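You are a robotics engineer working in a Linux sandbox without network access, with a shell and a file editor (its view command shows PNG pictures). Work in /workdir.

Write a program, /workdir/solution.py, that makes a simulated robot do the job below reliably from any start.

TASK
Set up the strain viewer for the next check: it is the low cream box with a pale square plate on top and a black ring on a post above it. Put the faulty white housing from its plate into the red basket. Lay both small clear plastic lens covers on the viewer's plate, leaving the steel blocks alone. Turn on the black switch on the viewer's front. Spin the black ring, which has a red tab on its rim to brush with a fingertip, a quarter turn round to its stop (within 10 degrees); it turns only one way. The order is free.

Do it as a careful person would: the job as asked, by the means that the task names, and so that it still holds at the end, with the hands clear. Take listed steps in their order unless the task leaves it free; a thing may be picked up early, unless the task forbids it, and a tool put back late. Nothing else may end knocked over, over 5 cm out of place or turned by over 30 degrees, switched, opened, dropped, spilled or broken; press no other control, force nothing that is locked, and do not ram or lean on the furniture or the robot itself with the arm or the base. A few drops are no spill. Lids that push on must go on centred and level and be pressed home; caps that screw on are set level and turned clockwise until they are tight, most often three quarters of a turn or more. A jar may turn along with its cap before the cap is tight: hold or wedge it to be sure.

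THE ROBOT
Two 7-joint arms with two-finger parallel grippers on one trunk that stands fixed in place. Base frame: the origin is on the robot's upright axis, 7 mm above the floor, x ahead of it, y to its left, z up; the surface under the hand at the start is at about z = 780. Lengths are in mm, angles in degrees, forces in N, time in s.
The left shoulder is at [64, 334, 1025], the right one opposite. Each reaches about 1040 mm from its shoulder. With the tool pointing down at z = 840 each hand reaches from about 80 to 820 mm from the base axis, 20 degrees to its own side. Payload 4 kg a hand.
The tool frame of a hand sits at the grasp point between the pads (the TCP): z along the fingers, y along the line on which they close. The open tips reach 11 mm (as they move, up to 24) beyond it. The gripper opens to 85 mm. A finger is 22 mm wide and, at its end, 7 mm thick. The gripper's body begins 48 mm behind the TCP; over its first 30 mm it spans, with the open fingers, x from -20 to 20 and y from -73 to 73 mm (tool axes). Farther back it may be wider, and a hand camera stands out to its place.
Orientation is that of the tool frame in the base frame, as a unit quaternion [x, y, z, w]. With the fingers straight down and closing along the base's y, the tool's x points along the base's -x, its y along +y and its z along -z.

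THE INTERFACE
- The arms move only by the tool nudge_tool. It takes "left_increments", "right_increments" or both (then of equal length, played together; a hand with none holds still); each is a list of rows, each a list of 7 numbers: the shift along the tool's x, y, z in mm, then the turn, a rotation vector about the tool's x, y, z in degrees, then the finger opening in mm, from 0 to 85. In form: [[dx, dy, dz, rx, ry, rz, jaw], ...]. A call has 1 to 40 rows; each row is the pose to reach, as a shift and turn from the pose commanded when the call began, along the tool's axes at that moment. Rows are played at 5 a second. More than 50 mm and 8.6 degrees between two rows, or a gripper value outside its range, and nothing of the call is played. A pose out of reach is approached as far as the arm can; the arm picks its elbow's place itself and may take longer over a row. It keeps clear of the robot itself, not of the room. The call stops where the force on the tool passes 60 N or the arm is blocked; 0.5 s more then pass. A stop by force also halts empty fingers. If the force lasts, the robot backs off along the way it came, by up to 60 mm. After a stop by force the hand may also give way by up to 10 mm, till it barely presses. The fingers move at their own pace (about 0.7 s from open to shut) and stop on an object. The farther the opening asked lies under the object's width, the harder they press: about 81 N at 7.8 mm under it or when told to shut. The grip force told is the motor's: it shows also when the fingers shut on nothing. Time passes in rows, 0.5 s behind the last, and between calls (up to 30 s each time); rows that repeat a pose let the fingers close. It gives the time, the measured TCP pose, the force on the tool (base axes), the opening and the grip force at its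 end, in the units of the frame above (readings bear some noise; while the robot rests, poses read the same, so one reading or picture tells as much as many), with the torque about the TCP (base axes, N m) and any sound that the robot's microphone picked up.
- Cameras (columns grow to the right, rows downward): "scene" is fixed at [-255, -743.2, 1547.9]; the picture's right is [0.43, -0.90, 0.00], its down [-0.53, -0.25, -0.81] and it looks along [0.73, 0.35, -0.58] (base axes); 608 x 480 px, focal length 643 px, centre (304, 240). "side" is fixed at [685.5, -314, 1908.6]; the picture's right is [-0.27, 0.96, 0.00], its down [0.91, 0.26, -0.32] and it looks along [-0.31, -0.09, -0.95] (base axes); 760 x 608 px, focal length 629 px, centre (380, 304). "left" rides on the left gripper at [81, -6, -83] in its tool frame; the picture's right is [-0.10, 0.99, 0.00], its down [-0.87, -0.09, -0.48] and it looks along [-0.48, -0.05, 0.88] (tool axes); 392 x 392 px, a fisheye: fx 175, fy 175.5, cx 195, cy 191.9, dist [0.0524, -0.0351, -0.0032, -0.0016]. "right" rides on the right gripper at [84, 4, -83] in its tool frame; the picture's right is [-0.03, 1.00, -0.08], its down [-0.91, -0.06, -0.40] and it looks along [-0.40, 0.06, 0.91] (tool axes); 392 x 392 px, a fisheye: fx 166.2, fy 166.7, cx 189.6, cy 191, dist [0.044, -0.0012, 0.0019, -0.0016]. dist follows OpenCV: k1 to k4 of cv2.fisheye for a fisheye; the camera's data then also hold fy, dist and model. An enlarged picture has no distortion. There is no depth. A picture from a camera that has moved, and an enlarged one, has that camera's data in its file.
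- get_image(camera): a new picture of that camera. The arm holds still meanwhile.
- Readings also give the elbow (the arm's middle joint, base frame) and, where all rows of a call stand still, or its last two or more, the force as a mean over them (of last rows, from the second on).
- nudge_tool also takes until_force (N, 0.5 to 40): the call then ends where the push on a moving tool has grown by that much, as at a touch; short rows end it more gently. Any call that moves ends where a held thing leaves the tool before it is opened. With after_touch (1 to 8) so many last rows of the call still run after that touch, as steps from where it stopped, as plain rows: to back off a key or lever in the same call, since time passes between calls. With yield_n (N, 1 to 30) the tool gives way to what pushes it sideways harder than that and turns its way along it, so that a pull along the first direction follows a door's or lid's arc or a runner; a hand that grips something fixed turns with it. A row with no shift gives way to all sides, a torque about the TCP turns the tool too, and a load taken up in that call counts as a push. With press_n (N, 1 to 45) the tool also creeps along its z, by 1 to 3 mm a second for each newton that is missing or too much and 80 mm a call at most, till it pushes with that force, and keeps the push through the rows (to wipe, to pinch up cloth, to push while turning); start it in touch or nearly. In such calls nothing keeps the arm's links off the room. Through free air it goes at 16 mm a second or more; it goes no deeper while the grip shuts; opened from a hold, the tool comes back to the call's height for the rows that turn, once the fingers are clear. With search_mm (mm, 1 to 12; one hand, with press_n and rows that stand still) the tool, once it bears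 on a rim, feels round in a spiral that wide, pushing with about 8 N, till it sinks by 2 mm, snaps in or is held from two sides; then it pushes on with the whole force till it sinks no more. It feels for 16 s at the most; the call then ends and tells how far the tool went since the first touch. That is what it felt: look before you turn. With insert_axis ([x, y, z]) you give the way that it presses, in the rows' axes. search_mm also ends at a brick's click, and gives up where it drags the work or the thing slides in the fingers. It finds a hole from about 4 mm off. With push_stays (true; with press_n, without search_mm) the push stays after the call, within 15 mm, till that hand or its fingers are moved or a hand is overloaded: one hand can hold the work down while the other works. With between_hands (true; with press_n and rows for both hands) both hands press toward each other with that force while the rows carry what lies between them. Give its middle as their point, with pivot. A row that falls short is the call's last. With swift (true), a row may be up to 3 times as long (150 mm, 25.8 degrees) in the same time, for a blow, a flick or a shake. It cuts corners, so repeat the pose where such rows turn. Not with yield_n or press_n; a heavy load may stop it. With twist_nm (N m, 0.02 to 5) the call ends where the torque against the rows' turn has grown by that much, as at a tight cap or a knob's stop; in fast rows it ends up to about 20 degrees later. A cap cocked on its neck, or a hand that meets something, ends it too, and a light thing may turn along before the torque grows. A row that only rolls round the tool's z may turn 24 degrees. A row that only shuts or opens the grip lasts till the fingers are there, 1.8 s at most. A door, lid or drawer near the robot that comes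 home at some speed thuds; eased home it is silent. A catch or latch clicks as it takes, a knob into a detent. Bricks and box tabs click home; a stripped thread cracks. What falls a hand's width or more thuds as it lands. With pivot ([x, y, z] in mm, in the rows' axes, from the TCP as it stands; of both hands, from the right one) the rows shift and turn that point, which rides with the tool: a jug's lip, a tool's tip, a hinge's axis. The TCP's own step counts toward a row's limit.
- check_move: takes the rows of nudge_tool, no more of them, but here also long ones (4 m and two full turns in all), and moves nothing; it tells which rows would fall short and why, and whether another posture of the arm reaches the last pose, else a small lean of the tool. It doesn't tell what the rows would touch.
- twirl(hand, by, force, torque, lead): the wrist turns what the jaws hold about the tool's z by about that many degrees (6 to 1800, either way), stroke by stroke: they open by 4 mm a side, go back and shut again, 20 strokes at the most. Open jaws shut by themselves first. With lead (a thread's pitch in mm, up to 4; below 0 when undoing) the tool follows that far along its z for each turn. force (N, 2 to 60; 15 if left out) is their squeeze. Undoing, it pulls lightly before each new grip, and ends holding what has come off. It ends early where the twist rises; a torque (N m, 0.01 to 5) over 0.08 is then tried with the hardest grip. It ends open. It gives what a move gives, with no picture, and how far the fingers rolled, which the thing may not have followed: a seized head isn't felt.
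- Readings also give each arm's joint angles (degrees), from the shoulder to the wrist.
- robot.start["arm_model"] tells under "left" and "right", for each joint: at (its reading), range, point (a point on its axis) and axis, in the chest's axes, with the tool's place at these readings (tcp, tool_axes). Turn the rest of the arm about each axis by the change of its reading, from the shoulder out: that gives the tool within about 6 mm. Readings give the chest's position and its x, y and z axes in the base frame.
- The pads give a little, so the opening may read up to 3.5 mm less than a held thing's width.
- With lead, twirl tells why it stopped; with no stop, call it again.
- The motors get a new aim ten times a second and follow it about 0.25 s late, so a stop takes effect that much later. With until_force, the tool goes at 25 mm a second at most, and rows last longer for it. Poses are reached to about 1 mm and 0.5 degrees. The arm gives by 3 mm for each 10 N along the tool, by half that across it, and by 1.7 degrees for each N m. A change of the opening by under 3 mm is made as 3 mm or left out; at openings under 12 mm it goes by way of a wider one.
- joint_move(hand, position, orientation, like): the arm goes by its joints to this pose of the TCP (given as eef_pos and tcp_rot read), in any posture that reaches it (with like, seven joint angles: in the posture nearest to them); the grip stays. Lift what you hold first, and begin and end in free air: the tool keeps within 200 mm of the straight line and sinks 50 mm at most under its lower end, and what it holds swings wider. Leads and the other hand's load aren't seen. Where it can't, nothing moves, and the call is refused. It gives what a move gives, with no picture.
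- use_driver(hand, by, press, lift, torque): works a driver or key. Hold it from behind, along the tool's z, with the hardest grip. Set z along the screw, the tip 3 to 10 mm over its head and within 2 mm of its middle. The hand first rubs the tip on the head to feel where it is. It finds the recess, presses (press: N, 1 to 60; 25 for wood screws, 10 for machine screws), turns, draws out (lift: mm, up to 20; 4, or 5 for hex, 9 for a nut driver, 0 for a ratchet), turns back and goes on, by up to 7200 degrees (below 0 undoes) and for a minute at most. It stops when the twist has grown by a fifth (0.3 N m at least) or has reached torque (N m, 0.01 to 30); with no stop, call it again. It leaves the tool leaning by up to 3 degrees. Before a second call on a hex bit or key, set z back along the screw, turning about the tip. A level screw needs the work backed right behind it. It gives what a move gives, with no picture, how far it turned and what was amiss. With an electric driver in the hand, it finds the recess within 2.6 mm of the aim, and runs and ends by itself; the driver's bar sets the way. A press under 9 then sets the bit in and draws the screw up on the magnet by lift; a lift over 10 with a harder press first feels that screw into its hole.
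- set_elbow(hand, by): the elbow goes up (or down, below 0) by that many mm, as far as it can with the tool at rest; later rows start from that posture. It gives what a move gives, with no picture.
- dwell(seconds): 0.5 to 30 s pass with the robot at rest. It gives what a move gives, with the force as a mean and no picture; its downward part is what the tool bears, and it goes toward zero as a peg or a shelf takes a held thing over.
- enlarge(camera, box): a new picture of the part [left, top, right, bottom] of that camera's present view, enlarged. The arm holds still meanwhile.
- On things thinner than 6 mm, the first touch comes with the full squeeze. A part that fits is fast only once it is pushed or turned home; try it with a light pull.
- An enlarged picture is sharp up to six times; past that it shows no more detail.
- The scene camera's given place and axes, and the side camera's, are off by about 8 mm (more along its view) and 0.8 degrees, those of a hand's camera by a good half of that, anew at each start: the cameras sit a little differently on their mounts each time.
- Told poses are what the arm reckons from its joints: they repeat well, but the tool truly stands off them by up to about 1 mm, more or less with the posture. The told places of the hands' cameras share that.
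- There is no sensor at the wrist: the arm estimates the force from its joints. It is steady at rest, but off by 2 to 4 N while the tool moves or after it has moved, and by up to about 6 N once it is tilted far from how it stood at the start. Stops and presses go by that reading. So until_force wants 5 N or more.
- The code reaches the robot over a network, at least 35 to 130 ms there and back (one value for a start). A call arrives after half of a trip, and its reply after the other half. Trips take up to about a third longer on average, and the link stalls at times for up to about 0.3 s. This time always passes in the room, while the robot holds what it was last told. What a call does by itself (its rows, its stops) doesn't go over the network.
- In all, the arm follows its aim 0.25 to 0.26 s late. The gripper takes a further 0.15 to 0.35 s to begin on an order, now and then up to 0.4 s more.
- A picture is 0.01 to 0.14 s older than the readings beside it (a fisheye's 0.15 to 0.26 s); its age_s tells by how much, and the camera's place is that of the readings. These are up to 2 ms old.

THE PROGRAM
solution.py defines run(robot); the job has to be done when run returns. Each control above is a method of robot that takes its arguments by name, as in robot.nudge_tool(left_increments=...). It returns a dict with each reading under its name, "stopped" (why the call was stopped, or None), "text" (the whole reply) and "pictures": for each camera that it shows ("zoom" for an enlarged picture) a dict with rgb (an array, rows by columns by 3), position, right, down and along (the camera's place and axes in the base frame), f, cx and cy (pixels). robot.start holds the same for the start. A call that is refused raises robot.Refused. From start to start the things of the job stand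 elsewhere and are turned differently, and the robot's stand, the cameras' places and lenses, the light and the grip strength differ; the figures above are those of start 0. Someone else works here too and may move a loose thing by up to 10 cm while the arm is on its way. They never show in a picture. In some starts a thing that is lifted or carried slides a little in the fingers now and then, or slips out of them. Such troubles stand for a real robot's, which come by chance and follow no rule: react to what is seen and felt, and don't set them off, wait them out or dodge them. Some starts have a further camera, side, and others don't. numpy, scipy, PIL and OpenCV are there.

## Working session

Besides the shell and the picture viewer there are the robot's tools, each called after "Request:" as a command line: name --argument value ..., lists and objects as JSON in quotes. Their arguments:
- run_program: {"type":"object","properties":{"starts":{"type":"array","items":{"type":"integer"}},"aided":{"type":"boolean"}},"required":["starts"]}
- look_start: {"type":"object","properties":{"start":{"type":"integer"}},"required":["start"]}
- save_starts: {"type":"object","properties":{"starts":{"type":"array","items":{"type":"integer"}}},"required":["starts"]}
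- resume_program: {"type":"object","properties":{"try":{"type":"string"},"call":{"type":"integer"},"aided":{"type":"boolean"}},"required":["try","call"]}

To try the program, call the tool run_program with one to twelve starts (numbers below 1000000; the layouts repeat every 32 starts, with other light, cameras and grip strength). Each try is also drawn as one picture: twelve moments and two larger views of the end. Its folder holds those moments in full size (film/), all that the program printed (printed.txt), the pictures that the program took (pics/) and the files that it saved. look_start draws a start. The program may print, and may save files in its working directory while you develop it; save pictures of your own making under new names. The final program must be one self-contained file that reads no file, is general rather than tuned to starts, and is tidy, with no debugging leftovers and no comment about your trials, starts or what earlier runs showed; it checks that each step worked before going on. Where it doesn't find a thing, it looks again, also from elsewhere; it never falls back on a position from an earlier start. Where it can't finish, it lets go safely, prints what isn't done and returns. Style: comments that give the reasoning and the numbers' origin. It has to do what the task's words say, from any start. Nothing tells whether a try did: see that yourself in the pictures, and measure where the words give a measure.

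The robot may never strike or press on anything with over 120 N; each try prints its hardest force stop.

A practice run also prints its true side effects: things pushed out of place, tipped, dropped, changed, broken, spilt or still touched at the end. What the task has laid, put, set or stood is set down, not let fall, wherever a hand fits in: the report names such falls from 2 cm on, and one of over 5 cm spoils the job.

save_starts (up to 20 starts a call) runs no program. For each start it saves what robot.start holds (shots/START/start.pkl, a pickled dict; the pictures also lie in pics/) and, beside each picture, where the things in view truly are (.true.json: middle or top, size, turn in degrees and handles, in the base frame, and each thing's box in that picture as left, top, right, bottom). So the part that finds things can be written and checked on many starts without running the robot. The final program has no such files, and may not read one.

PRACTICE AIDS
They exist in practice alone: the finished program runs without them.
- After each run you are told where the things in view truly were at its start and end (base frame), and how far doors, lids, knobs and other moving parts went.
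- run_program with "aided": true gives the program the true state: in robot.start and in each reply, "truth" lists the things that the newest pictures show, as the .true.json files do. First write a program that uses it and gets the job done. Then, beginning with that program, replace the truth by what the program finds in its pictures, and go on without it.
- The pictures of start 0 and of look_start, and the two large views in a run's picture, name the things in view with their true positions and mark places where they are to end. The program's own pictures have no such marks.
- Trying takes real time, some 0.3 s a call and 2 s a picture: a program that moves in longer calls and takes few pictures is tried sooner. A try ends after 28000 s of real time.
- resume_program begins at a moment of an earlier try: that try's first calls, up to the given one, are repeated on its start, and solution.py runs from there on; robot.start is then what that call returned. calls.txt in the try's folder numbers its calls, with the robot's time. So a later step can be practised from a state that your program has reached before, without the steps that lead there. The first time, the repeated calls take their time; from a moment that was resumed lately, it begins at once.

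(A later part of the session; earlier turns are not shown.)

```bash
cd /workdir/dev; cat src/35_looks.py src/40_plan.py src/45_scene.py
```

```text
# ----------------------------------------------------------------------------------------------
# How things look. White and clear parts on a pale bench have no colour to go by under changing
# light, but their edges are sharp; so each thing is a few convex solids whose edges are sought.
# ----------------------------------------------------------------------------------------------

PALE, DARK, RED = (0, 0), (1, 0), (0, 1)
# The least bend, in degrees, at which an edge inside the outline shows. Black parts show none.
CRISP, ROUND, BLACK = 35, 80, 180


class Shape:
    """solids: pairs of corner points and one of the bends above. marks: pairs of points and their tone."""

    def __init__(self, solids, marks=()):
        self.solids, self.planes, ends, faces, creases = solids, [], [], [], []
        for points, bend in solids:
            hull = ConvexHull(points)
            self.planes.append(np.unique(hull.equations.round(4), axis=0))
            for (face, corner), other in np.ndenumerate(hull.neighbors):
                cos = hull.equations[face, :3] @ hull.equations[other, :3]
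                if face < other and cos < 0.9995:
                    ends.append(hull.points[np.delete(hull.simplices[face], corner)])
                    faces.append(hull.equations[[face, other]])
                    creases.append(cos < np.cos(np.radians(bend)))
        self.ends, self.faces, self.creases = np.array(ends), np.array(faces), np.array(creases)
        self.marks = np.array([(*point, *tone) for points, tone in marks for point in points]).reshape(-1, 5)
        self.points = np.vstack([points for points, _ in solids])
        self.size = np.ptp(self.points, axis=0)

    def hides(self, eye, points):
        """Whether the ray from each point to the eye goes more than 0.2 mm deep through a solid."""
        hidden = np.zeros(len(points), bool)
        for planes in self.planes:
            outside, rate = points @ planes[:, :3].T + planes[:, 3] + 0.2, (eye - points) @ planes[:, :3].T + 1e-9
            crossing = -outside / rate
            hidden |= np.where(rate < 0, crossing, 0).max(1, initial=0) < np.where(rate > 0, crossing, 1).min(1, initial=1)
        return hidden

    def edges(self, eye, count):
        """Up to count points spread over the edges that show from the eye, and the piece of edge at each."""
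        facing = self.faces[..., :3] @ eye + self.faces[..., 3] > 0
        first, last = self.ends[(facing.sum(1) == 1) | (facing.all(1) & self.creases)].transpose(1, 0, 2)
        lengths = np.cumsum([0, *np.linalg.norm(last - first, axis=1)])
        at = (np.arange(count) + 0.5) * lengths[-1] / count
        edge = np.searchsorted(lengths, at) - 1
        ways = unit(last - first)[edge]
        points = first[edge] + ways * (at - lengths[edge])[:, None]
        shown = ~self.hides(eye, points)
        return points[shown], ways[shown] * lengths[-1] / count

    def lying(self, pitch, roll):
        """The same thing on another face, with the middle of its foot at the origin again."""
        axes = Place(0, 0, 0, 0, 1, pitch, roll).axes
        points = self.points @ axes.T
        foot = points.min(0) + np.ptp(points, axis=0) * [0.5, 0.5, 0]
        return Shape([(part @ axes.T - foot, bend) for part, bend in self.solids])


def slab(outline, *heights):
    return np.array([(x, y, z) for x, y in outline for z in heights], float)


def disc(x, y, radius, sides=16):
    return [(x, y) + radius * heading(angle)[:2] for angle in np.arange(sides) * 360 / sides]


def rounded(half_x, half_y, radius):
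    return [p for sx in (-1, 1) for sy in (-1, 1) for p in disc(sx * (half_x - radius), sy * (half_y - radius), radius)]


def chamfered(low, high, by):
    return np.vstack([corners(low + inset, high - inset) for inset in by * (1 - np.eye(3))])


TAB = slab(disc(-TAB_ORBIT, 0, TAB_RADIUS), RING_TOP, TAB_TOP)
PADDLE = chamfered((-20, -PADDLE_THICKNESS / 2, -15), (0, PADDLE_THICKNESS / 2, 15), 2)
COLLAR = slab(disc(0, 0, 10.7), 0, 8)[:, [2, 0, 1]]

TAB_SHAPE = Shape([(TAB, ROUND)], [(slab(disc(-TAB_ORBIT, 0, 3, 3), 297, 308, 319), RED)])    # about the ring's axis
SWITCH_SHAPE = Shape([(PADDLE, BLACK), (COLLAR, BLACK)], [(corners((-14, -1, -9), (-6, 1, 9)), DARK)])    # about its hub
VIEWER_SHAPE = Shape(
    [(corners((-70, -70, BOX_TOP), (70, 70, PLATE_TOP)), CRISP),
     (chamfered((-100, -100, FOOT_TOP), (100, 100, BOX_TOP), 8), CRISP),
     (chamfered((-120, -120, 0), (160, 120, FOOT_TOP), 3), CRISP),
     (slab(disc(125, 0, 9), FOOT_TOP, 299), ROUND),
     (chamfered((65, -12, 275), (135, 12, 290), 3), BLACK),
     (np.vstack([slab(disc(0, 0, 66.8, 12), -4, 4), slab(disc(0, 0, 60, 12), -8, 8)]) + RING_MIDDLE, BLACK),
     *((slab(disc(x, y, 7.5), FOOT_TOP, 19), BLACK) for x in (-104, 144) for y in (-104, 104))],
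    [(slab(disc(0, 0, 56, 7), 0) + RING_MIDDLE, DARK), (slab([(85, 0), (98, 0), (111, 0)], 283), DARK),
     (slab(disc(0, 0, 80, 8), BOX_TOP), PALE)])

BASKET_SHAPE = Shape(
    [(corners((-118, -88, 58), (118, 88, 61)), CRISP),
     (np.vstack([corners((-93, -64, 0), (93, 64, 0)), corners((-111, -81, 59), (111, 81, 59))]), BLACK)],
    [(slab(itertools.product((-80, -30, 30, 80), (-45, 0, 45)), 30), RED)])

COVER_SHAPE = Shape([(slab(rounded(26.7, 17.8, 6), 0, 12.5), ROUND), (slab(rounded(24, 15, 6), 11.5, 16), ROUND)])

HOUSING_SHAPE = Shape(     # floor, left wall, right wall, end wall, rib
    [(slab([(-33, -23.5), (-33, 23.5), (18, 23.5), (29.3, 14.7), (33.7, 2), (32.3, -12.5), (24, -23.5)], 0, 3), ROUND),
     (slab([(-33.5, 0), (-33.5, 20), (-10, 20), (2, 17.5), (12, 11), (18, 2), (18, 0)], 21, 24)[:, [0, 2, 1]], ROUND),
     (slab([(-33.5, 0), (-33.5, 20), (0, 20), (10, 17), (19, 11), (24, 3.5), (24, 0)], -24, -21)[:, [0, 2, 1]], ROUND),
     (corners((-33.5, -23.5, 0), (-30.5, 23.5, 19.7)), ROUND),
     (corners((1, -22, 2), (3, 22, 10)), ROUND)])

# These only serve to tell what is hidden.
BASKET_WALLS = Shape([(corners(low, high), ROUND) for name, low, high, _ in basket_blocks() if name == "basket"])
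GAUGE_AND_BOOTH = Shape([(corners(low, high), BLACK) for name, low, high, _ in FIXTURES if name in ("gauge", "light booth")])


# ----------------------------------------------------------------------------------------------
# Planning: clearances, postures for a stroke of the tool, and ways through free air.
# ----------------------------------------------------------------------------------------------

NO_LOAD = np.zeros((0, 4))
WORK_GAP = 1.5       # least gap during a slow stroke, over the 2 mm in the hand's outline
JOINT_LEVERS = np.array([1, 1, 0.7, 0.7, 0.3, 0.3, 0.1])     # about how far each joint's turn moves the hand

# A stroke is a short row of tool poses that begins in free air. cost ranks it among its rivals.
Stroke = namedtuple("Stroke", "poses cost")
Option = namedtuple("Option", "stroke first last cost")     # with the postures at its two ends
Route = namedtuple("Route", "postures cost")


class Room:
    """Upright blocks with rounded edges, and the idle arm. groups: pairs of a place and blocks in its
    frame; these are grown by the doubt about where they are."""

    def __init__(self, groups, doubt, idle_arm):
        rows, self.names = [], []
        for place, blocks, grown in [(*group, doubt) for group in groups] + [(Place(0, 0, 0, 0, 1), STAND, 0)]:
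            for name, low, high, radius in blocks:
                low, high = np.array(low, float), np.array(high, float)
                half = place.scale * ((high - low) / 2 - [radius, radius, 0]) + grown * EZ
                rows.append([*place.to_base((low + high) / 2), *heading(place.yaw)[:2], *half, place.scale * radius + grown])
                self.names.append(name)
        for x, y, z, radius in idle_arm:
            rows.append([x, y, z, 1, 0, 0, 0, radius + 20, radius + 20])
            self.names.append("idle arm")
        self.rows = np.array(rows, np.float32)

    @staticmethod
    def distances(points, rows):
        x, y, z, cos, sin, half_x, half_y, half_z, radius = rows.T
        points = points.astype(np.float32)
        dx, dy = points[:, :1] - x, points[:, 1:2] - y

        def corner(a, b):
            return np.sqrt(np.maximum(a, 0) ** 2 + np.maximum(b, 0) ** 2) + np.minimum(np.maximum(a, b), 0)

        flat = corner(np.abs(cos * dx + sin * dy) - half_x, np.abs(cos * dy - sin * dx) - half_y) - radius
        return corner(flat, np.abs(points[:, 2:] - z) - half_z)

    def gap(self, centres, radii, touching=()):
        """For each set of spheres, the least gap to the blocks not named in touching, up to 60 mm.
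        A block that is far from a ball round all the spheres is left out, for speed."""
        rows = self.rows[[name not in touching for name in self.names]]
        out = np.full(len(centres), 60.0)
        for i in range(0, len(centres), 64):
            part = centres[i:i + 64]
            middle = part.mean(1)
            size = (np.linalg.norm(part - middle[:, None], axis=2) + radii).max()
            near = rows[self.distances(middle, rows).min(0) < size + 60]
            if len(near):
                gaps = self.distances(part.reshape(-1, 3), near).min(1).reshape(len(part), -1) - radii
                out[i:i + 64] = np.minimum(gaps.min(1), 60.0)
        return out

    def open_to(self, eye, points):
        """Which of the points can be seen from the eye. Rays are tested every 12 mm over the 700 mm
        next to the points; beyond that they have left everything that is tall."""
        points = np.atleast_2d(points)
        length = np.linalg.norm(eye - points, axis=1)[:, None, None]
        rays = points[:, None] + unit(eye - points)[:, None] * np.minimum(np.arange(15, 700, 12)[:, None], length)
        return self.gap(rays, np.zeros(1), ("stand", "thing", "target")) > 0


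def carried(tools, spheres):
    return spheres[:, :3] @ tools[:, :3, :3].transpose(0, 2, 1) + tools[:, None, :3, 3]


class Planner:
    """Plans for one arm with a given opening and load (spheres in the tool frame).
    tried: the last poses of earlier strokes."""

    def __init__(self, arm, room, opening, load=NO_LOAD, tried=()):
        self.arm, self.room, self.load, self.tried = arm, room, load, tried
        self.fingers, self.body = finger_spheres(opening), body_spheres(opening, arm.camera)

    def hand_gaps(self, tools, touching=(), loaded=True):
        """The gaps of the fingers with the load, and of the hand's body. The fingers and the load may
        come up to the blocks named in touching. The block named target is the load before it is taken."""
        tips = self.room.gap(carried(tools, self.fingers), self.fingers[:, 3], touching)
        if loaded and len(self.load):
            tips = np.minimum(tips, self.room.gap(carried(tools, self.load), self.load[:, 3], (*touching, "target")))
        return tips, self.room.gap(carried(tools, self.body), self.body[:, 3])

    def arm_gaps(self, q):
        """The links against the room, and the hand against the arm's own upper arm and column."""
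        tools, points, axes = self.arm.forward(q)
        gaps = [self.room.gap(*self.arm.link_spheres(tools, points, axes))]
        hand, shoulder = carried(tools, HAND_BULK), points[:, None, 1]
        for link in (points[:, None, 3] - shoulder, -285 * EZ):
            along = np.clip(((hand - shoulder) * link).sum(-1) / (link * link).sum(-1), 0, 1)
            apart = np.linalg.norm(hand - shoulder - along[..., None] * link, axis=2) - HAND_BULK[:, 3] - 75
            gaps.append(apart.min(1))
        return gaps

    def gaps(self, q):
        """For each posture: the fingers with the load, the hand's body, and the three of arm_gaps."""
        return np.column_stack([*self.hand_gaps(self.arm.forward(q)[0]), *self.arm_gaps(q)])

    def options(self, strokes, touching=(), least=WORK_GAP, most=60):
        """The postures in which the best strokes can be made, cheapest first. Narrow gaps, joints
        near their limits and joints that have to race all add to a stroke's own cost. So does being
        within some 20 degrees and 30 mm of an earlier stroke: a second try is made another way."""
        strokes = [s for s in strokes if self.arm.may_reach(np.array(s.poses)).all()]
        if not strokes:
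            return []
        poses = np.array([s.poses for s in strokes])
        # At the last pose a load rests where it lies or is to lie, so its own gap doesn't count.
        gaps = np.array([self.hand_gaps(poses[:, i], touching if i else (), i == 0 or i < poses.shape[1] - 1)
                         for i in range(poses.shape[1])])
        gaps = np.vstack([gaps.min(0), gaps[0].min(0) - 6])     # tips, body, and the beginning in free air
        cost = np.array([s.cost for s in strokes]) + np.array([6, 12, 8]) @ (1 / (np.maximum(gaps, 0) + 2))
        cost += 4 * sum(np.exp(-(((poses[:, -1] - old) / (0.5, 0.5, 0.5, 30)) ** 2).sum((1, 2))) for old in self.tried)
        chosen = np.array([i for i in np.argsort(cost) if gaps[:, i].min() >= least][:most], int)
        if not len(chosen):
            return []
        q, index = self.arm.postures(poses[chosen, 0])
        index, trail = chosen[index], np.zeros((len(q), 0, 7))
        for i in range(poses.shape[1]):
            q, reached = self.arm.follow(q, poses[index, i])
            good = reached & (self.arm.slack(q) > 3)
            q, index, trail = q[good], index[good], np.concatenate([trail, q[:, None]], axis=1)[good]
        if not len(q):
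            return []
        checked = trail[:, sorted({*range(0, trail.shape[1], 2), trail.shape[1] - 1})]
        arm_gap = np.min(self.arm_gaps(checked.reshape(-1, 7)), axis=0).reshape(len(q), -1).min(1)
        race = np.degrees(np.abs(np.diff(trail, axis=1)).max(axis=(1, 2), initial=0))
        cost = cost[index] + 12 / (np.maximum(arm_gap, 0) + 4) + 12 / self.arm.slack(trail).min(1) + (race / 25) ** 2
        return [Option(strokes[index[i]], trail[i, 0], trail[i, -1], cost[i])
                for i in np.argsort(cost) if arm_gap[i] >= least and race[i] < 45]

    def way_points(self, way, spread, draw):
        """Random postures round a way. With a load they are drawn in the room, so that the load stays
        near its track while the hand swings round it."""
        def along(rows, t):
            return np.column_stack([np.interp(t, np.linspace(0, 1, len(rows)), column) for column in rows.T])

        count = 400
        t, spread = draw.uniform(-0.1, 1.1, count), spread * draw.uniform(0.2, 1.2, (count, 1))
        via = along(way, t)
        if len(self.load):
            track = self.arm.forward(way)[0][:, :3, 3]
            points = along(track, t + draw.normal(0, spread[:, 0])) + draw.normal(0, spread * (120, 120, 80))
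            turns = Rotation.from_rotvec(draw.normal(0, spread * (0.4, 0.4, 1.6))).as_matrix()
            via = self.arm.follow(via, pose(turns @ self.arm.forward(via)[0][:, :3, :3], points), 8)[0]
        else:
            via = via + draw.normal(0, spread * np.ones(7))
        return np.clip(via, self.arm.low + 0.1, self.arm.high - 0.1)

    def route(self, start, goal, wanted, toll=None):
        """Postures from start to goal with straight legs in joint space that keep the wanted gap, and
        the way's cost; or None. Way points are drawn round the straight line, ever wider, and each is
        joined to the best way so far and to its neighbours. toll(tools) prices the time spent at
        tool poses; with one, the first way found is bettered in further rounds."""
        nodes = ends = np.array([start, goal])
        end_gaps = self.gaps(ends)

        def prices(a, b):
            rates, size = np.ones(len(a)), np.abs(b - a).max(1)
            for spacing in (12, 1.2):     # a quick sieve first; 1.2 degrees are at most 20 mm at the hand
                legs = np.flatnonzero(np.isfinite(rates))
                if not len(legs):
                    break
                counts = (np.degrees(size[legs]) / spacing).astype(int) + 3
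                q = np.vstack([np.linspace(a[leg], b[leg], count) for leg, count in zip(legs, counts)])
                # Near an end that is itself closer to something, the gap only has to grow.
                away = np.degrees(np.abs(q[:, None] - ends).max(2))
                need = np.minimum((end_gaps - 3 + wanted * away[..., None] / 40).min(1), wanted)
                rate = np.where((self.gaps(q) >= need).all(1), 1.0, np.inf)
                if toll:
                    rate += toll(self.arm.forward(q)[0])
                rates[legs] = np.add.reduceat(rate, np.cumsum(counts) - counts) / counts
            return rates * (size + 0.3 * np.linalg.norm(b - a, axis=1) + 0.25)     # the last for the halt

        net, draw = np.full((2, 2), prices(ends[:1], ends[1:])[0]), np.random.default_rng(0)
        way, widening, narrowing = [0, 1], iter(np.linspace(0.2, 1.2, 12)), iter((0.6, 0.4, 0.3, 0.2, 0.1) if toll else ())
        while True:
            costs, following = dijkstra(net, directed=False, indices=1, return_predecessors=True)
            found = np.isfinite(costs[0])
            if found:
                way = [0]
                while way[-1] != 1:
                    way.append(following[way[-1]])
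            spread = next(narrowing if found else widening, None)
            if not spread:
                return Route(list(nodes[way]), costs[0]) if found else None
            via = self.way_points(nodes[way], spread, draw)
            via = via[self.gaps(via).min(1) >= wanted][:70]
            new, nodes = np.arange(len(via)) + len(nodes), np.vstack([nodes, via])
            apart = np.linalg.norm((via[:, None] - nodes) * JOINT_LEVERS, axis=2)
            apart[:, way], apart[np.arange(len(via)), new] = 0, np.inf
            i, j = (index.ravel() for index in np.broadcast_arrays(new[:, None], np.argsort(apart)[:, :len(way) + 3]))
            net = np.pad(net, (0, len(via)), constant_values=np.inf)
            net[i, j] = prices(nodes[i], nodes[j])


# ----------------------------------------------------------------------------------------------
# What is known about the workplace.
# ----------------------------------------------------------------------------------------------

# shapes: the thing on each face that it can lie on. period: the turn after which it looks the same.
# step: of the sweeps for it, in mm. hold_at: where along its length it is gripped. sides: the
# directions, in its own frame, from which the hand may come. tilts: the fingers' angles from the upright.
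Kind = namedtuple("Kind", "name shapes period step hold_at sides tilts")
HOUSING = Kind("housing", [HOUSING_SHAPE.lying(*way) for way in ((0, 0), (0, 180), (14, 180), (0, 90), (0, -90))],
               360, 3.0, -8.0, (0, 180), (5, 20, 30, 37, 44, 50, 57, 64))     # held by its two tall walls
COVER = Kind("lens cover", [COVER_SHAPE.lying(0, roll) for roll in (0, 180, 90, -90)],
             180, 3.0, 0.0, (0, 90, 180, 270), (5, 20, 30, 37, 44, 57))
BASKET = Kind("basket", [BASKET_SHAPE], 180, 8.0, 0.0, (), ())


class Thing:
    def __init__(self, kind):
        self.kind, self.place, self.shape = kind, None, kind.shapes[0]
        self.views = ()      # the pictures that show it at this place
        self.fallen = False  # whether it slipped out of the fingers when it was last held

    @property
    def on_edge(self):
        return self.shape.size[2] > self.shape.size[1]

    def moved_to(self, place):
        self.place, self.views = place, ()

    def believe(self, match):
        """Take a match over, if there is one. Returns whether there is."""
        if match:
            self.place, self.shape, self.views = match.place, match.shape, match.views
        return bool(match)


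class Scene:
    def __init__(self):
        self.viewer, self.ring_turn = None, 0.0
        self.doubt = 60.0     # mm by which the viewer may be off: one far camera can't tell size from distance
        self.housing, self.basket, self.covers = Thing(HOUSING), Thing(BASKET), [Thing(COVER), Thing(COVER)]

    def known_things(self, without):
        return [thing for thing in (self.basket, self.housing, *self.covers) if thing.place and thing is not without]

    def room(self, arm_spheres=NO_LOAD, target=None, without=None):
        groups = [(self.viewer, FIXTURES + tab_block(self.ring_turn))]
        for thing in self.known_things(without):
            solid = solid_block("target" if thing is target else "thing", thing.shape.size)
            groups.append((thing.place, basket_blocks() if thing is self.basket else solid))
        return Room(groups, self.doubt, arm_spheres)

    def screens(self, sought):
        things = [(BASKET_WALLS if thing is self.basket else thing.shape, thing.place) for thing in self.known_things(sought)]
        return [(VIEWER_SHAPE, self.viewer), (GAUGE_AND_BOOTH, self.viewer), *things]

    def in_basket(self, place):
        if not self.basket.place:
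            return False
        x, y, z = np.abs(self.basket.place.to_model(place.foot))
        return x < 95 and y < 65 and z < 30

    def on_plate(self, place):
        """A cover reaches 30 mm from its middle, so this keeps all of it on the plate of 140 mm."""
        x, y, z = np.abs(self.viewer.to_model(place.foot) - PLATE_TOP * EZ)
        return max(x, y) < 40 and z < 5

    def let_down(self, thing, points):
        """The points let down on to whatever would bear the thing there."""
        x, y, _ = self.viewer.to_model(points).T
        heights = np.select([np.maximum(abs(x), abs(y)) < 96, (100 < x) & (x < 160) & (abs(y) < 120)], [PLATE_TOP, FOOT_TOP])
        if self.basket in self.known_things(thing):
            heights += BASKET_FLOOR * (np.abs(self.basket.place.to_model(points))[:, :2] < (95, 65)).all(1)
        return self.viewer.to_base(np.column_stack([x, y, heights]))

    def resting(self, thing, place):
        return place._replace(z=self.let_down(thing, [place.foot])[0, 2], scale=self.viewer.scale)

    def possible_feet(self, thing, points):
        """Those of the points, let down, at which the thing could lie. This rules out the other cover
        and the corner with the steel blocks."""
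        feet = self.let_down(thing, points)
        spots = self.viewer.to_model(feet)[:, :2]
        on_bench = ((spots > BENCH[:2]) & (spots < BENCH[2:])).all(1)
        return feet[on_bench & (self.room(without=thing).gap(feet[:, None] + 12 * EZ, np.zeros(1), ("lead",)) > 6)]

    def support(self, place):
        """The names of the blocks that a thing at this place lies on."""
        height = self.viewer.to_model(place.foot)[2]
        if self.in_basket(place):
            return "basket floor", "bench"
        return ("box",) if height > 60 else ("foot",) if height > 10 else ("bench",)

    def is_free(self, thing, place, gap):
        """Whether the thing could lie here: well on a surface, and with this gap all round."""
        x, y, z = self.viewer.to_model(place.foot)
        on_top = max(abs(x), abs(y)) < 76 if z > 60 else x > BENCH[0] + 45 and y > BENCH[1] + 45
        rim = place.to_base(thing.shape.size * list(itertools.product((-0.5, 0, 0.5), (-0.5, 0, 0.5), [0.4])))
        return on_top and self.room(without=thing).gap(rim[None], np.zeros(1), self.support(place))[0] >= gap

    def fall_toll(self, tools):
        """The harm if a load fell from these tool poses. Hard parts bounce about as far as they
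        fall, so it is the greater the nearer the bench's edges are. The plate's middle catches a fall."""
        x, y, z = self.viewer.to_model(tools[..., :3, 3]).T
        fall = z - 25 - PLATE_TOP * np.clip((90 - np.maximum(abs(x), abs(y))) / 40, 0, 1)     # it hangs 25 mm low
        return (fall / 60) ** 2 * (1 + 8 * np.exp((BENCH[0] - x) / 90) + 8 * np.exp((BENCH[1] - y) / 90))

    # Spots are pairs of a place and its cost.

    def basket_spots(self):
        basket = self.basket.place
        return [(Place(*basket.to_base([x, y, BASKET_FLOOR]), basket.yaw + turn, basket.scale), np.hypot(x, 2 * y) / 200)
                for x, y, turn in itertools.product((-50, 0, 50), (-20, 0, 20), range(0, 360, 30))]

    def plate_spots(self):
        """Toward the plate's corners, so that either cover leaves room for the other and the fingers."""
        return [(Place(*self.viewer.to_base([x, y, PLATE_TOP]), self.viewer.yaw + turn, self.viewer.scale), 0.0)
                for x, y, turn in itertools.product((-29, 29), (-29, 29), range(0, 360, 15))]

    def open_spots(self, thing):
        """Bare bench to the left and right of the viewer, for a change of grip."""
        spots = [Place(*self.viewer.to_base([x, y, 0]), 0.0, self.viewer.scale)
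                 for x, y in itertools.product((-190, -110, -30, 50), (-215, -180, 185, 225))]
        spots = [s for s in spots if np.linalg.norm(s.foot - thing.place.foot) > 40 and self.is_free(thing, s, 35)]
        return [(spot._replace(yaw=turn), 0.0) for spot in spots for turn in range(0, 360, 30)]
```

```bash
cd /workdir/dev; cat src/50_strokes.py src/55_body.py src/60_camera.py
```

```text
# ----------------------------------------------------------------------------------------------
# Strokes: the tool's ways to take, set down, turn and look.
# ----------------------------------------------------------------------------------------------

TIP_LIFT = 2.5    # the pads' lowest corner over the surface: the cameras find heights to about 1 mm

# take, put: the tool's pose in the thing's level frame as it lies now, and as it is to lie.
# laid: its shape then. load: spheres round it in the tool's frame.
Grip = namedtuple("Grip", "take put laid width opening load cost")


def leaning(lean, tilt):
    """The direction from the tips to the wrist: tilt degrees from the upright, toward the heading lean."""
    return np.sin(np.radians(tilt)) * heading(lean) + np.cos(np.radians(tilt)) * EZ


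def grips(thing, play):
    """Grips across a flat thing, opened play mm wider than it. The fingers close level and tilt about the line on which they
    close, because the ring hangs over the plate and an upright hand doesn't fit under it.
    Where reach or the post forbid a square grip, the fingers may stand skew to the sides; the thing
    then either turns square as they close or is held by the pads' edges."""
    kind, scale = thing.kind, thing.place.scale
    laid, sides, skews, lifted_from = thing.shape, kind.sides, (0, -10, 10, -20, 20), lambda side: np.eye(4)
    if kind is COVER and thing.on_edge:
        # It is taken by its ends, and the hand rocks over by a quarter turn on the way, which lays it flat.
        laid, sides, skews = kind.shapes[0], (90, -90), (0,)

        def lifted_from(side):
            return pose(spin(EX, side), scale * laid.size[[0, 2, 1]] * [0, side / 180, 0.5])

    size, hold = scale * laid.size, scale * kind.hold_at * EX
    radius = size[2] / 2
    xs, ys = (np.linspace(-1, 1, n) * max(half - radius, 0) for half, n in zip(size[:2] / 2 + 1, (4, 2)))
    spheres = np.array([(x, y, radius) for x in xs for y in ys])
    for side, skew, tilt, flip, raised in itertools.product(sides, skews, kind.tilts, (1, -1), (0, 4)):
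        width, length = size[[1, 0]] if side % 180 == 0 else size[[0, 1]]
        if raised and tilt < 45:      # a higher grip only serves to keep a low hand off the surface
            continue
        tool = tool_pose(flip * heading(side + skew + 90), -leaning(side + skew, tilt), np.zeros(3))
        pad = apply(tool, [(x, 0, tip_reach(width) - back) for x in np.linspace(-PAD_HALF, PAD_HALF, 8)
                           for back in range(0, 38, 3)])
        lift = max(TIP_LIFT + raised, size[2] - 28) - pad[:, 2].min()     # the pad, 38 mm long, spans its top edge
        # The part of the pad that lies on the thing's side is centred on the place to hold.
        contact = pad[pad[:, 2] + lift < size[2]].mean(0)
        tool = shifted(tool, hold + [-contact[0], -contact[1], lift])
        centres = np.vstack([(spheres - hold) @ spin(EZ, turn).T + hold for turn in {0, skew}])
        load = np.column_stack([apply(np.linalg.inv(tool), centres), np.full(len(centres), radius)])
        span = width * np.cos(np.radians(skew)) + length * abs(np.sin(np.radians(skew)))
        cost = (tilt / 60) ** 2 + (skew / 11) ** 2 + raised / 2.5 + 0.5 * (width > length)
        yield Grip(lifted_from(side) @ tool, tool, laid, width, min(span + play, WIDE_OPEN), load, cost)


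def landings(end, cost, shares=(1,)):
    """Strokes that end at this tool pose: in from the wrist's side along one of several slopes (the
    flat, long ones pass under the ring), and the last few mm straight down. shares: of the slopes' lengths."""
    x, y, z = -end[:3, 2]
    lean, tilt = np.degrees([np.arctan2(y, x), np.arccos(z)])
    slopes = ((0, 70, 14), (min(tilt, 50), 60, 12), (68, 80, 6), (80, 140, 5))
    for (slope, length, drop), share in itertools.product(slopes, shares):
        poses = [shifted(end, drop * EZ + t * length * leaning(lean, slope)) for t in np.linspace(share, 0, 5)]
        yield Stroke([*poses, end], cost + share * length / 200 + 3 / drop)


# The shut fingers are 13 mm thick at the tip, and 27 mm from 6 mm behind it.
FINGERTIP = np.array([(sx * x, sy * y, tip_reach(0) - back) for sx in (-1, 1) for sy in (-1, 1)
                      for x, y, first in ((PAD_HALF, 6.5, 0), (7.5, 13.5, 6)) for back in range(first, 40, 2)])


def fingertip_at(point, ahead, z, roll, floor, top):
    """The tool pose in which the shut fingers, along z, just touch an upright face at point from
    behind. They reach down to floor; the face ends at top. At a roll of 0 or 180 degrees their
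    broad edge is in front."""
    tool = tool_pose(spin(z, roll) @ unit(ahead - z * (ahead @ z)), z, np.zeros(3))
    outline = apply(tool, FINGERTIP)
    lift = floor - outline[:, 2].min()
    outline = outline[outline[:, 2] + lift < top]
    reach, across = outline @ ahead, np.cross(EZ, ahead)
    middle = (outline[reach > reach.max() - 2] @ across).mean()
    return shifted(tool, (point - reach.max() * ahead - middle * across) * [1, 1, 0] + lift * EZ)


def finger_directions(step, rolls):
    """Directions and rolls for a pushing finger, with a cost that favours the upright and the square."""
    leans = [(0, 0)] + list(itertools.product(range(0, 360, step), (15, 28, 38, 46, 53)))
    return [(-leaning(lean, tilt), roll + flip, (tilt / 35) ** 2 + abs(roll) / 60 + 2 * (roll % 90 > 0))
            for lean, tilt in leans for roll in rolls for flip in (0, 180)]


def push_strokes(thing, side, skew, distance):
    """Slide a thing toward side (degrees, in its own frame) with the shut fingers. They may go skew to
    the face that they bear on, but always along a line through its middle, so that it doesn't spin away."""
    kind, place = thing.kind, thing.place
    size, ahead, way = place.scale * thing.shape.size, heading(place.yaw + side), heading(place.yaw + side + skew)
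    middle, half = place.to_base(kind.hold_at * EX), size[0 if side % 180 == 0 else 1] / 2
    # A face is given by how far ahead of the foot's middle it lies, and how low the fingers may go there.
    outside, inside = (-half, TIP_LIFT + 1), (half - WALL, RIB_TOP + 1)
    faces = [outside]
    if thing.shape is HOUSING.shapes[0]:     # it can be drawn by a wall's inner face; its nose has no wall
        faces = {0: [outside], 180: [inside]}.get(side, [outside, inside])
    for (offset, floor), (z, roll, cost) in itertools.product(faces, finger_directions(6, range(-60, 91, 30))):
        point = middle + way * (offset - (middle - place.foot) @ ahead) / (way @ ahead)
        touch = fingertip_at(point, ahead, z, roll, place.z + floor, place.z + size[2] - 1)
        along = [shifted(touch, t * way) for t in (-5, distance / 3, 2 * distance / 3, distance, distance - 5)]
        up = 50 * unit(EZ - 2 * z)
        # The fingers come in lengthwise, or else back over the thing and down behind it.
        for come in ((up, up / 2), (30 * EZ + 45 * way, 20 * EZ)):
            yield Stroke([*(shifted(along[0], by) for by in come), *along, shifted(along[-1], up)], cost)


def ring_strokes(viewer, turn, beyond):
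    """Brush the tab round with the shut fingers' tip, from turn to some degrees beyond the stop.
    The fingers keep their direction and only roll, so that their broad edge always faces the tab."""
    floor, top = (viewer.to_base([0, 0, z])[2] for z in (RING_TOP + 11, TAB_TOP))
    for z, roll, cost in finger_directions(20, [0]):
        arc = []
        for angle in [*np.linspace(turn - 10, 90 + beyond, 10), 80]:
            ahead = viewer.axes @ heading(angle - 90)
            behind = viewer.to_base(tab_position(angle)) - viewer.scale * TAB_RADIUS * ahead
            arc.append(fingertip_at(behind, ahead, z, roll, floor, top))
        yield Stroke([shifted(arc[0], 45 * EZ), *arc, shifted(arc[-1], 45 * EZ)], cost)


SWITCH_OPENING = 50.0     # the idle finger then stays well clear of the 30 mm paddle


def switch_strokes(viewer, turn, beyond):
    """Push the paddle's upper end over with one pad, from turn to some degrees beyond ON.
    A gripped paddle would swing the wrist through 440 mm, which the arm often can't follow; this way
    the hand keeps its attitude. slant is the fingers' angle from the switch's axis, cant the pad's
    angle from the upright; the paddle goes from 45 degrees left of the upright to 45 right."""
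    axis, scale = viewer.axes[:, 0], viewer.scale

    def blade(angle):
        along = viewer.axes @ spin(EX, angle) @ EZ
        return along, np.cross(axis, along)

    for slant, cant, flip in itertools.product(range(40, 91, 10), (-30, -20, -10, 0, 10), (1, -1)):
        up, ahead = blade(cant)
        sin, cos = np.sin(np.radians(slant)), np.cos(np.radians(slant))
        z, edge = cos * axis - sin * up, sin * axis + cos * up
        # The pad's inner corner stays 2 mm off the collar. The point that bears lies further along
        # the tip's edge, where that leaves the paddle, 18 mm out from the collar.
        run = min(2 * PAD_HALF, (18 * scale - 2) / sin)
        to_tcp = (run - PAD_HALF) * edge - tip_reach(SWITCH_OPENING) * z + SWITCH_OPENING / 2 * ahead
        hub = viewer.to_base(SWITCH_HUB) - (2 + run * sin) * axis
        arc = []
        for angle in np.linspace(turn, 90 + beyond, 9) - 45:
            along, normal = blade(angle)
            # While the paddle leans toward the pad, its end bears on the pad's face; the tip reaches
            # well past it, or it would ride up on the end. Later the tip bears on the paddle's face,
            # and reaches less far, for a longer lever.
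            end = hub + scale * (14 * along - PADDLE_THICKNESS / 2 * normal)
            past = scale * np.interp(angle, (-25, 15), (8.5, 5.0))
            arc.append(tool_pose(flip * ahead, z, end - past * (up if angle < cant else along) + to_tcp))
        come, leave = shifted(arc[0], -6 * ahead), shifted(arc[-1], -8 * blade(45)[1])
        yield Stroke([shifted(come, -50 * z), come, *arc, leave, shifted(leave, -50 * z)],
                     ((cant + 20) / 20) ** 2 + ((slant - 70) / 30) ** 2)


def faces_switch(viewer, eye):
    """Whether the eye is within 50 degrees of the switch's axis."""
    return unit(viewer.to_model(eye) - SWITCH_HUB)[0] < -0.64


def eye_points(target, distances, elevations):
    return [target + distance * leaning(azimuth, 90 - elevation)
            for distance, elevation, azimuth in itertools.product(distances, elevations, range(0, 360, 30))]


def look_poses(arm, eye, target):
    """Tool poses from which the hand's camera sees the target. It is kept 18 degrees above the middle
    of the picture, which leaves some 27 degrees round it free of the fingers."""
    ray, sight = arm.camera[:3, :3] @ spin(EX, 18) @ EZ, unit(target - eye)
    from_ray = np.linalg.inv(tool_pose(unit(np.cross(ray, EX)), ray, arm.camera[:3, 3]))
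    return [tool_pose(spin(sight, roll) @ unit(np.cross(sight, EZ)), sight, eye) @ from_ray for roll in range(0, 360, 45)]


# ----------------------------------------------------------------------------------------------
# Driving the arms.
# ----------------------------------------------------------------------------------------------

GUARD = 8.0       # N that end a stroke as a touch: twice the error of the force reading


class Refusal(Trouble):
    pass


class Body:
    """Turns poses and postures into the robot's controls, and keeps the latest readings."""

    def __init__(self, robot):
        self.robot, self.reading = robot, robot.start
        self.arms = [Arm(hand, robot.start) for hand in ("left", "right")]
        self.jaw = {arm: min(self.width(arm), WIDE_OPEN) for arm in self.arms}
        self.aim = {arm: self.tool(arm) for arm in self.arms}     # rows count from the pose last commanded
        self.settled = True

    def tool(self, arm):
        return arm.read_pose(self.reading)

    def joints(self, arm):
        return arm.read_joints(self.reading)

    def width(self, arm):
        return self.reading[arm.hand + "_width"]

    def force(self, arm):
        return np.array(self.reading[arm.hand + "_ft_force"])

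    def spheres(self):
        """Both arms as they stand, to tell what they hide from a camera."""
        return np.vstack([arm.outline(self.reading, np.vstack([finger_spheres(width), body_spheres(width, arm.camera)]))
                          for arm in self.arms for width in [min(self.width(arm), WIDE_OPEN)]])

    def send(self, control, **arguments):
        """Returns why the call was stopped, or None."""
        try:
            reply = getattr(self.robot, control)(**arguments)
        except self.robot.Refused as refusal:
            raise Refusal(f"the robot refused a move ({refusal})") from None
        self.reading, self.settled = {**self.reading, **reply}, control == "dwell"
        return reply["stopped"]

    def enlarge(self, camera, box):
        """A picture may be 0.26 s older than the pose that comes with it, so the arm has to rest first."""
        if not self.settled:
            self.send("dwell", seconds=0.5)
        return self.robot.enlarge(camera=camera, box=box)["pictures"]["zoom"]

    def note_aim(self, arm, goal):
        cut_short = self.reading["stopped"] or "out of reach" in self.reading["text"]
        self.aim[arm] = self.tool(arm) if cut_short else goal

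    def glide(self, arm, poses, step=20.0, guard=None):
        """Through the poses in straight lines, step mm and 6 degrees a row at the most.
        Returns why it was stopped, or None."""
        path = [self.aim[arm]]
        for goal in poses:
            here = path[-1]
            shift, turn = goal[:3, 3] - here[:3, 3], Rotation.from_matrix(here[:3, :3].T @ goal[:3, :3]).as_rotvec()
            count = int(max(np.linalg.norm(shift) / step, np.degrees(np.linalg.norm(turn)) / 6)) + 1
            path += [pose(here[:3, :3] @ Rotation.from_rotvec(t * turn).as_matrix(), here[:3, 3] + t * shift)
                     for t in np.arange(1, count + 1) / count]
        for first in range(1, len(path), 40):
            part = path[first:first + 40]
            steps = np.linalg.inv(self.aim[arm]) @ np.array(part)
            rows = np.column_stack([steps[:, :3, 3], Rotation.from_matrix(steps[:, :3, :3]).as_rotvec(degrees=True),
                                    np.full(len(steps), self.jaw[arm])])
            arguments = {arm.hand + "_increments": rows.tolist(), **({"until_force": guard} if guard else {})}
            stopped = self.send("nudge_tool", **arguments)
            self.note_aim(arm, part[-1])
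            if stopped:
                return stopped
        return None

    def set_jaw(self, arm, opening):
        """The gripper may take 0.75 s to begin and 0.7 s to move, so the pose is held for six rows."""
        self.jaw[arm] = float(np.clip(opening, 0, WIDE_OPEN))
        self.send("nudge_tool", **{arm.hand + "_increments": [[0, 0, 0, 0, 0, 0, self.jaw[arm]]] * 6})
        self.note_aim(arm, self.aim[arm])

    def go_to(self, arm, posture):
        """Returns why it was stopped, or None."""
        goal = arm.forward(posture)[0][0]
        stopped = self.send("joint_move", hand=arm.hand, position=goal[:3, 3].tolist(),
                            orientation=Rotation.from_matrix(goal[:3, :3]).as_quat().tolist(),
                            like=np.degrees(posture).tolist())
        self.note_aim(arm, goal)
        return stopped


# ----------------------------------------------------------------------------------------------
# Cameras. All looking is done in enlarged pictures: they are sharper and have no distortion.
# ----------------------------------------------------------------------------------------------


class Camera:
    def __init__(self, name, picture, arm=None):
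        self.name, self.arm, self.told = name, arm, told_pose(picture)
        self.size = np.array(picture["rgb"].shape[1::-1])
        self.focal = np.array([picture["f"], picture.get("fy", picture["f"])])
        self.centre = np.array([picture["cx"], picture["cy"]])
        self.fisheye = picture["dist"] if picture.get("model") == "fisheye" else None
        # How it truly sits against its told place (mm and degrees in its own axes), and the stated size of that.
        self.error = np.zeros(6)
        self.slack = np.array([8, 8, 14, 0.8, 0.8, 0.8]) * (0.5 if arm else 1)

    def corrected(self, told):
        return told @ pose(Rotation.from_rotvec(self.error[3:], degrees=True).as_matrix(), self.error[:3])

    def now(self, reading):
        return self.corrected(self.arm.read_pose(reading) @ self.arm.camera if self.arm else self.told)

    def pixels(self, slopes):
        """Where rays with these slopes against the camera's axis lie in the whole picture."""
        if self.fisheye is not None:
            angle = np.arctan(np.linalg.norm(slopes, axis=-1, keepdims=True))
            slopes = unit(slopes) * angle * np.polyval([*self.fisheye[::-1], 1], angle ** 2)
        return self.centre + self.focal * slopes

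    def box(self, reading, points):
        """The part of the picture to enlarge for these points, or None if they are out of view. Beyond
        a slope of 1.6 an enlarged picture is too stretched to be of use; past six times nothing is gained."""
        local = apply(np.linalg.inv(self.now(reading)), points)
        slopes = np.clip(local[:, :2] / np.maximum(local[:, 2:], 1), -1.6, 1.6)
        pixels = np.clip(self.pixels(slopes), 0, self.size)
        if local[:, 2].max() < 30 or np.ptp(slopes, axis=0).min() < 0.01 or np.ptp(pixels, axis=0).min() < 6:
            return None
        # A fisheye's box is widened till it holds its own straightened corners, so the innermost ones count.
        frame = self.pixels(corners(slopes.min(0), slopes.max(0))).reshape(2, 2, 2)
        low = np.clip([frame[0, :, 0].max(), frame[:, 0, 1].max()], 0, self.size)
        high = np.clip([frame[1, :, 0].min(), frame[:, 1, 1].min()], 0, self.size)
        half = np.maximum(high - low, self.size / 8) / 2
        middle = np.clip((low + high) / 2, half, self.size - half)
        return np.round([*(middle - half), *(middle + half)]).astype(int).tolist()


def blur(image, sigma):
    return cv2.GaussianBlur(image, (0, 0), sigma)


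class View:
    """A picture without distortion. robot: spheres round the robot's parts as they stood.
    screens: pairs of a shape and its place that may hide what is sought."""

    def __init__(self, camera, picture, robot, screens=()):
        self.camera, self.told, self.robot, self.screens = camera, told_pose(picture), robot, screens
        self.lens = np.array([[picture["f"], 0, picture["cx"] - 0.5], [0, picture["f"], picture["cy"] - 0.5], [0, 0, 1]])
        self.rgb = picture["rgb"].astype(np.float32)
        self.size = np.array(self.rgb.shape[1::-1])
        self.fields = {}

    @property
    def eye(self):
        return apply(self.told, self.camera.error[:3])

    def rays(self, points):
        """Pixels times depth, and depth."""
        return apply(np.linalg.inv(self.camera.corrected(self.told)), points) @ self.lens.T

    def pixels(self, points):
        rays = self.rays(points)
        return rays[..., :2] / np.maximum(rays[..., 2:], 1)

    def per_mm(self, points):
        return self.lens[0, 0] / max(np.median(self.rays(points)[:, 2]), 30)

    def outline(self, shape, place, count):
        points, pieces = shape.edges(place.to_model(self.eye), count)
        return place.to_base(points), place.scale * pieces @ place.axes.T

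    @cached_property
    def unexplained(self):
        """0 within about 1 mm of the screens' own edges, which could pass for a thing's; 1 elsewhere."""
        mask = np.ones(self.size[::-1], np.uint8)
        for shape, place in self.screens:
            points, pieces = self.outline(shape, place, 800)
            ends = np.stack([points - pieces / 2, points + pieces / 2], axis=1)[self.frames(points)]
            if len(ends):
                width = int(2 * self.per_mm(ends[:, 0])) + 2
                cv2.polylines(mask, list(self.pixels(ends).round().astype(np.int32)), False, 0, width)
        return mask

    def frames(self, points):
        pixels = self.pixels(points)
        return ((pixels > 2) & (pixels < self.size - 3)).all(1) & (self.rays(points)[:, 2] > 30)

    def shows(self, points):
        shown = self.frames(points)
        to_robot, radii = self.robot[:, :3] - self.eye, self.robot[:, 3]
        along, distance = unit(points - self.eye) @ to_robot.T, np.linalg.norm(points - self.eye, axis=1)
        shown &= ~((along > radii) & (along < distance[:, None]) & ((to_robot ** 2).sum(1) - along ** 2 < radii ** 2)).any(1)
        for shape, place in self.screens:
            shown &= ~shape.hides(place.to_model(self.eye), place.to_model(points))
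        return shown

    def read(self, image, points, shifts):
        """The image's values at each point (columns) after each shift (rows)."""
        rays = self.rays(points).astype(np.float32).T[:, None]
        rays = rays + (self.rays(shifts) - self.rays(np.zeros(3))).astype(np.float32).T[:, :, None]
        u, v = rays[:2] / np.maximum(rays[2], 1) + 0.5
        width, height = self.size.tolist()
        at = np.clip(v, 0, height - 1).astype(np.int32) * width + np.clip(u, 0, width - 1).astype(np.int32)
        return image.reshape(width * height, *image.shape[2:]).take(at, axis=0)

    @cached_property
    def tones(self):
        """How dark and how red each pixel is, from 0 to 1. Black parts have under 0.35 of the bench's
        brightness. In red ones red exceeds the other colours by over 0.5 of itself; a colour cast gives 0.2."""
        rgb = blur(self.rgb, 0.8)
        brightness = rgb.max(2)
        red = np.clip(((rgb[..., 0] - rgb[..., 1:].max(2)) / (rgb[..., 0] + 12) - 0.25) / 0.15, 0, 1)
        dark = np.clip((0.55 - brightness / (np.percentile(brightness, 80) + 1)) / 0.2, 0, 1)
        return np.pad(np.dstack([dark * (1 - red), red])[1:-1, 1:-1], ((1, 1), (1, 1), (0, 0)), constant_values=0.15)

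    def edge_field(self, sigma):
        """For each pixel a complex number: its phase is twice the direction across the edge, its size
        goes to 1 on any edge that stands out of the grain, however faint. Soft shading is taken off."""
        sigma = 1.26 ** round(np.log(max(sigma, 0.8)) / np.log(1.26))
        if sigma not in self.fields:
            sharp = blur(self.rgb, sigma) - 0.85 * blur(self.rgb, 3 * sigma)
            slope = cv2.Sobel(sharp, -1, 1, 0) + 1j * cv2.Sobel(sharp, -1, 0, 1)
            energy = (np.abs(slope) ** 2).sum(2)
            grain = np.percentile(energy[::4, ::4], 35) + (0.2 / sigma) ** 2
            field = (slope ** 2).sum(2) / (np.maximum(energy, blur(energy, 1.5 * sigma)) + 4 * grain)
            self.fields[sigma] = np.pad(field[1:-1, 1:-1], 1).astype(np.complex64) * self.unexplained
        return self.fields[sigma]

    def directions(self, points, pieces):
        """How pieces of edge run in the picture, as complex numbers."""
        return unit(self.pixels(points + pieces) - self.pixels(points)) @ [1, 1j]

    def edge_evidence(self, points, pieces, shifts, grain):
        """For each piece of edge after each shift: 1 where the picture has such an edge, -1 where it has
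        one across it, and 0 where it has none. Clutter thus adds up to nothing. grain is the blur in mm;
        it sets how exactly the edges have to lie."""
        field = self.edge_field(grain * self.per_mm(points))
        return (self.read(field, points, shifts) * np.conj(-self.directions(points, pieces) ** 2).astype(np.complex64)).real

    def nearest_edges(self, points, pieces, reach):
        """Look up to reach mm across each piece of edge. Returns where an edge is, the direction across
        it (mm per pixel) and whether there is one. Averaging along the piece brings out faint edges."""
        pixels, per_mm = self.pixels(points), self.per_mm(points)
        along = self.pixels(points + pieces) - pixels
        across = unit(along[:, ::-1] * [1, -1])
        reach = max(reach * per_mm, 2)
        steps = np.arange(-reach - 3, reach + 3, 0.5)
        strips = (pixels[:, None, None] + along[:, None, None] * np.linspace(-0.5, 0.5, 7)[:, None, None]
                  + across[:, None, None] * steps[:, None]).astype(np.float32)
        colours = cv2.remap(self.rgb, strips.reshape(len(points), -1, 2), None, cv2.INTER_LINEAR,
                            borderMode=cv2.BORDER_REPLICATE).reshape(len(points), 7, -1, 3).mean(1)
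        slope = np.linalg.norm(gaussian_filter1d(colours, 2, axis=1, order=1), axis=2)
        grain = np.percentile(slope, 25) + 0.02
        before, peak, after, steps = slope[:, :-2], slope[:, 1:-1], slope[:, 2:], steps[1:-1]
        merit = (peak > before) & (peak >= after) & (peak > 2 * grain) & (np.abs(steps) <= reach)
        merit = merit * peak / (peak + 6 * grain) * np.exp(-0.7 * (steps / reach) ** 2)
        best = np.arange(len(points)), merit.argmax(1)
        offset = steps[best[1]] + 0.25 * (after - before)[best] / np.maximum((2 * peak - before - after)[best], 1e-6)
        return pixels + across * offset[:, None], across / per_mm, merit[best] > 0
```

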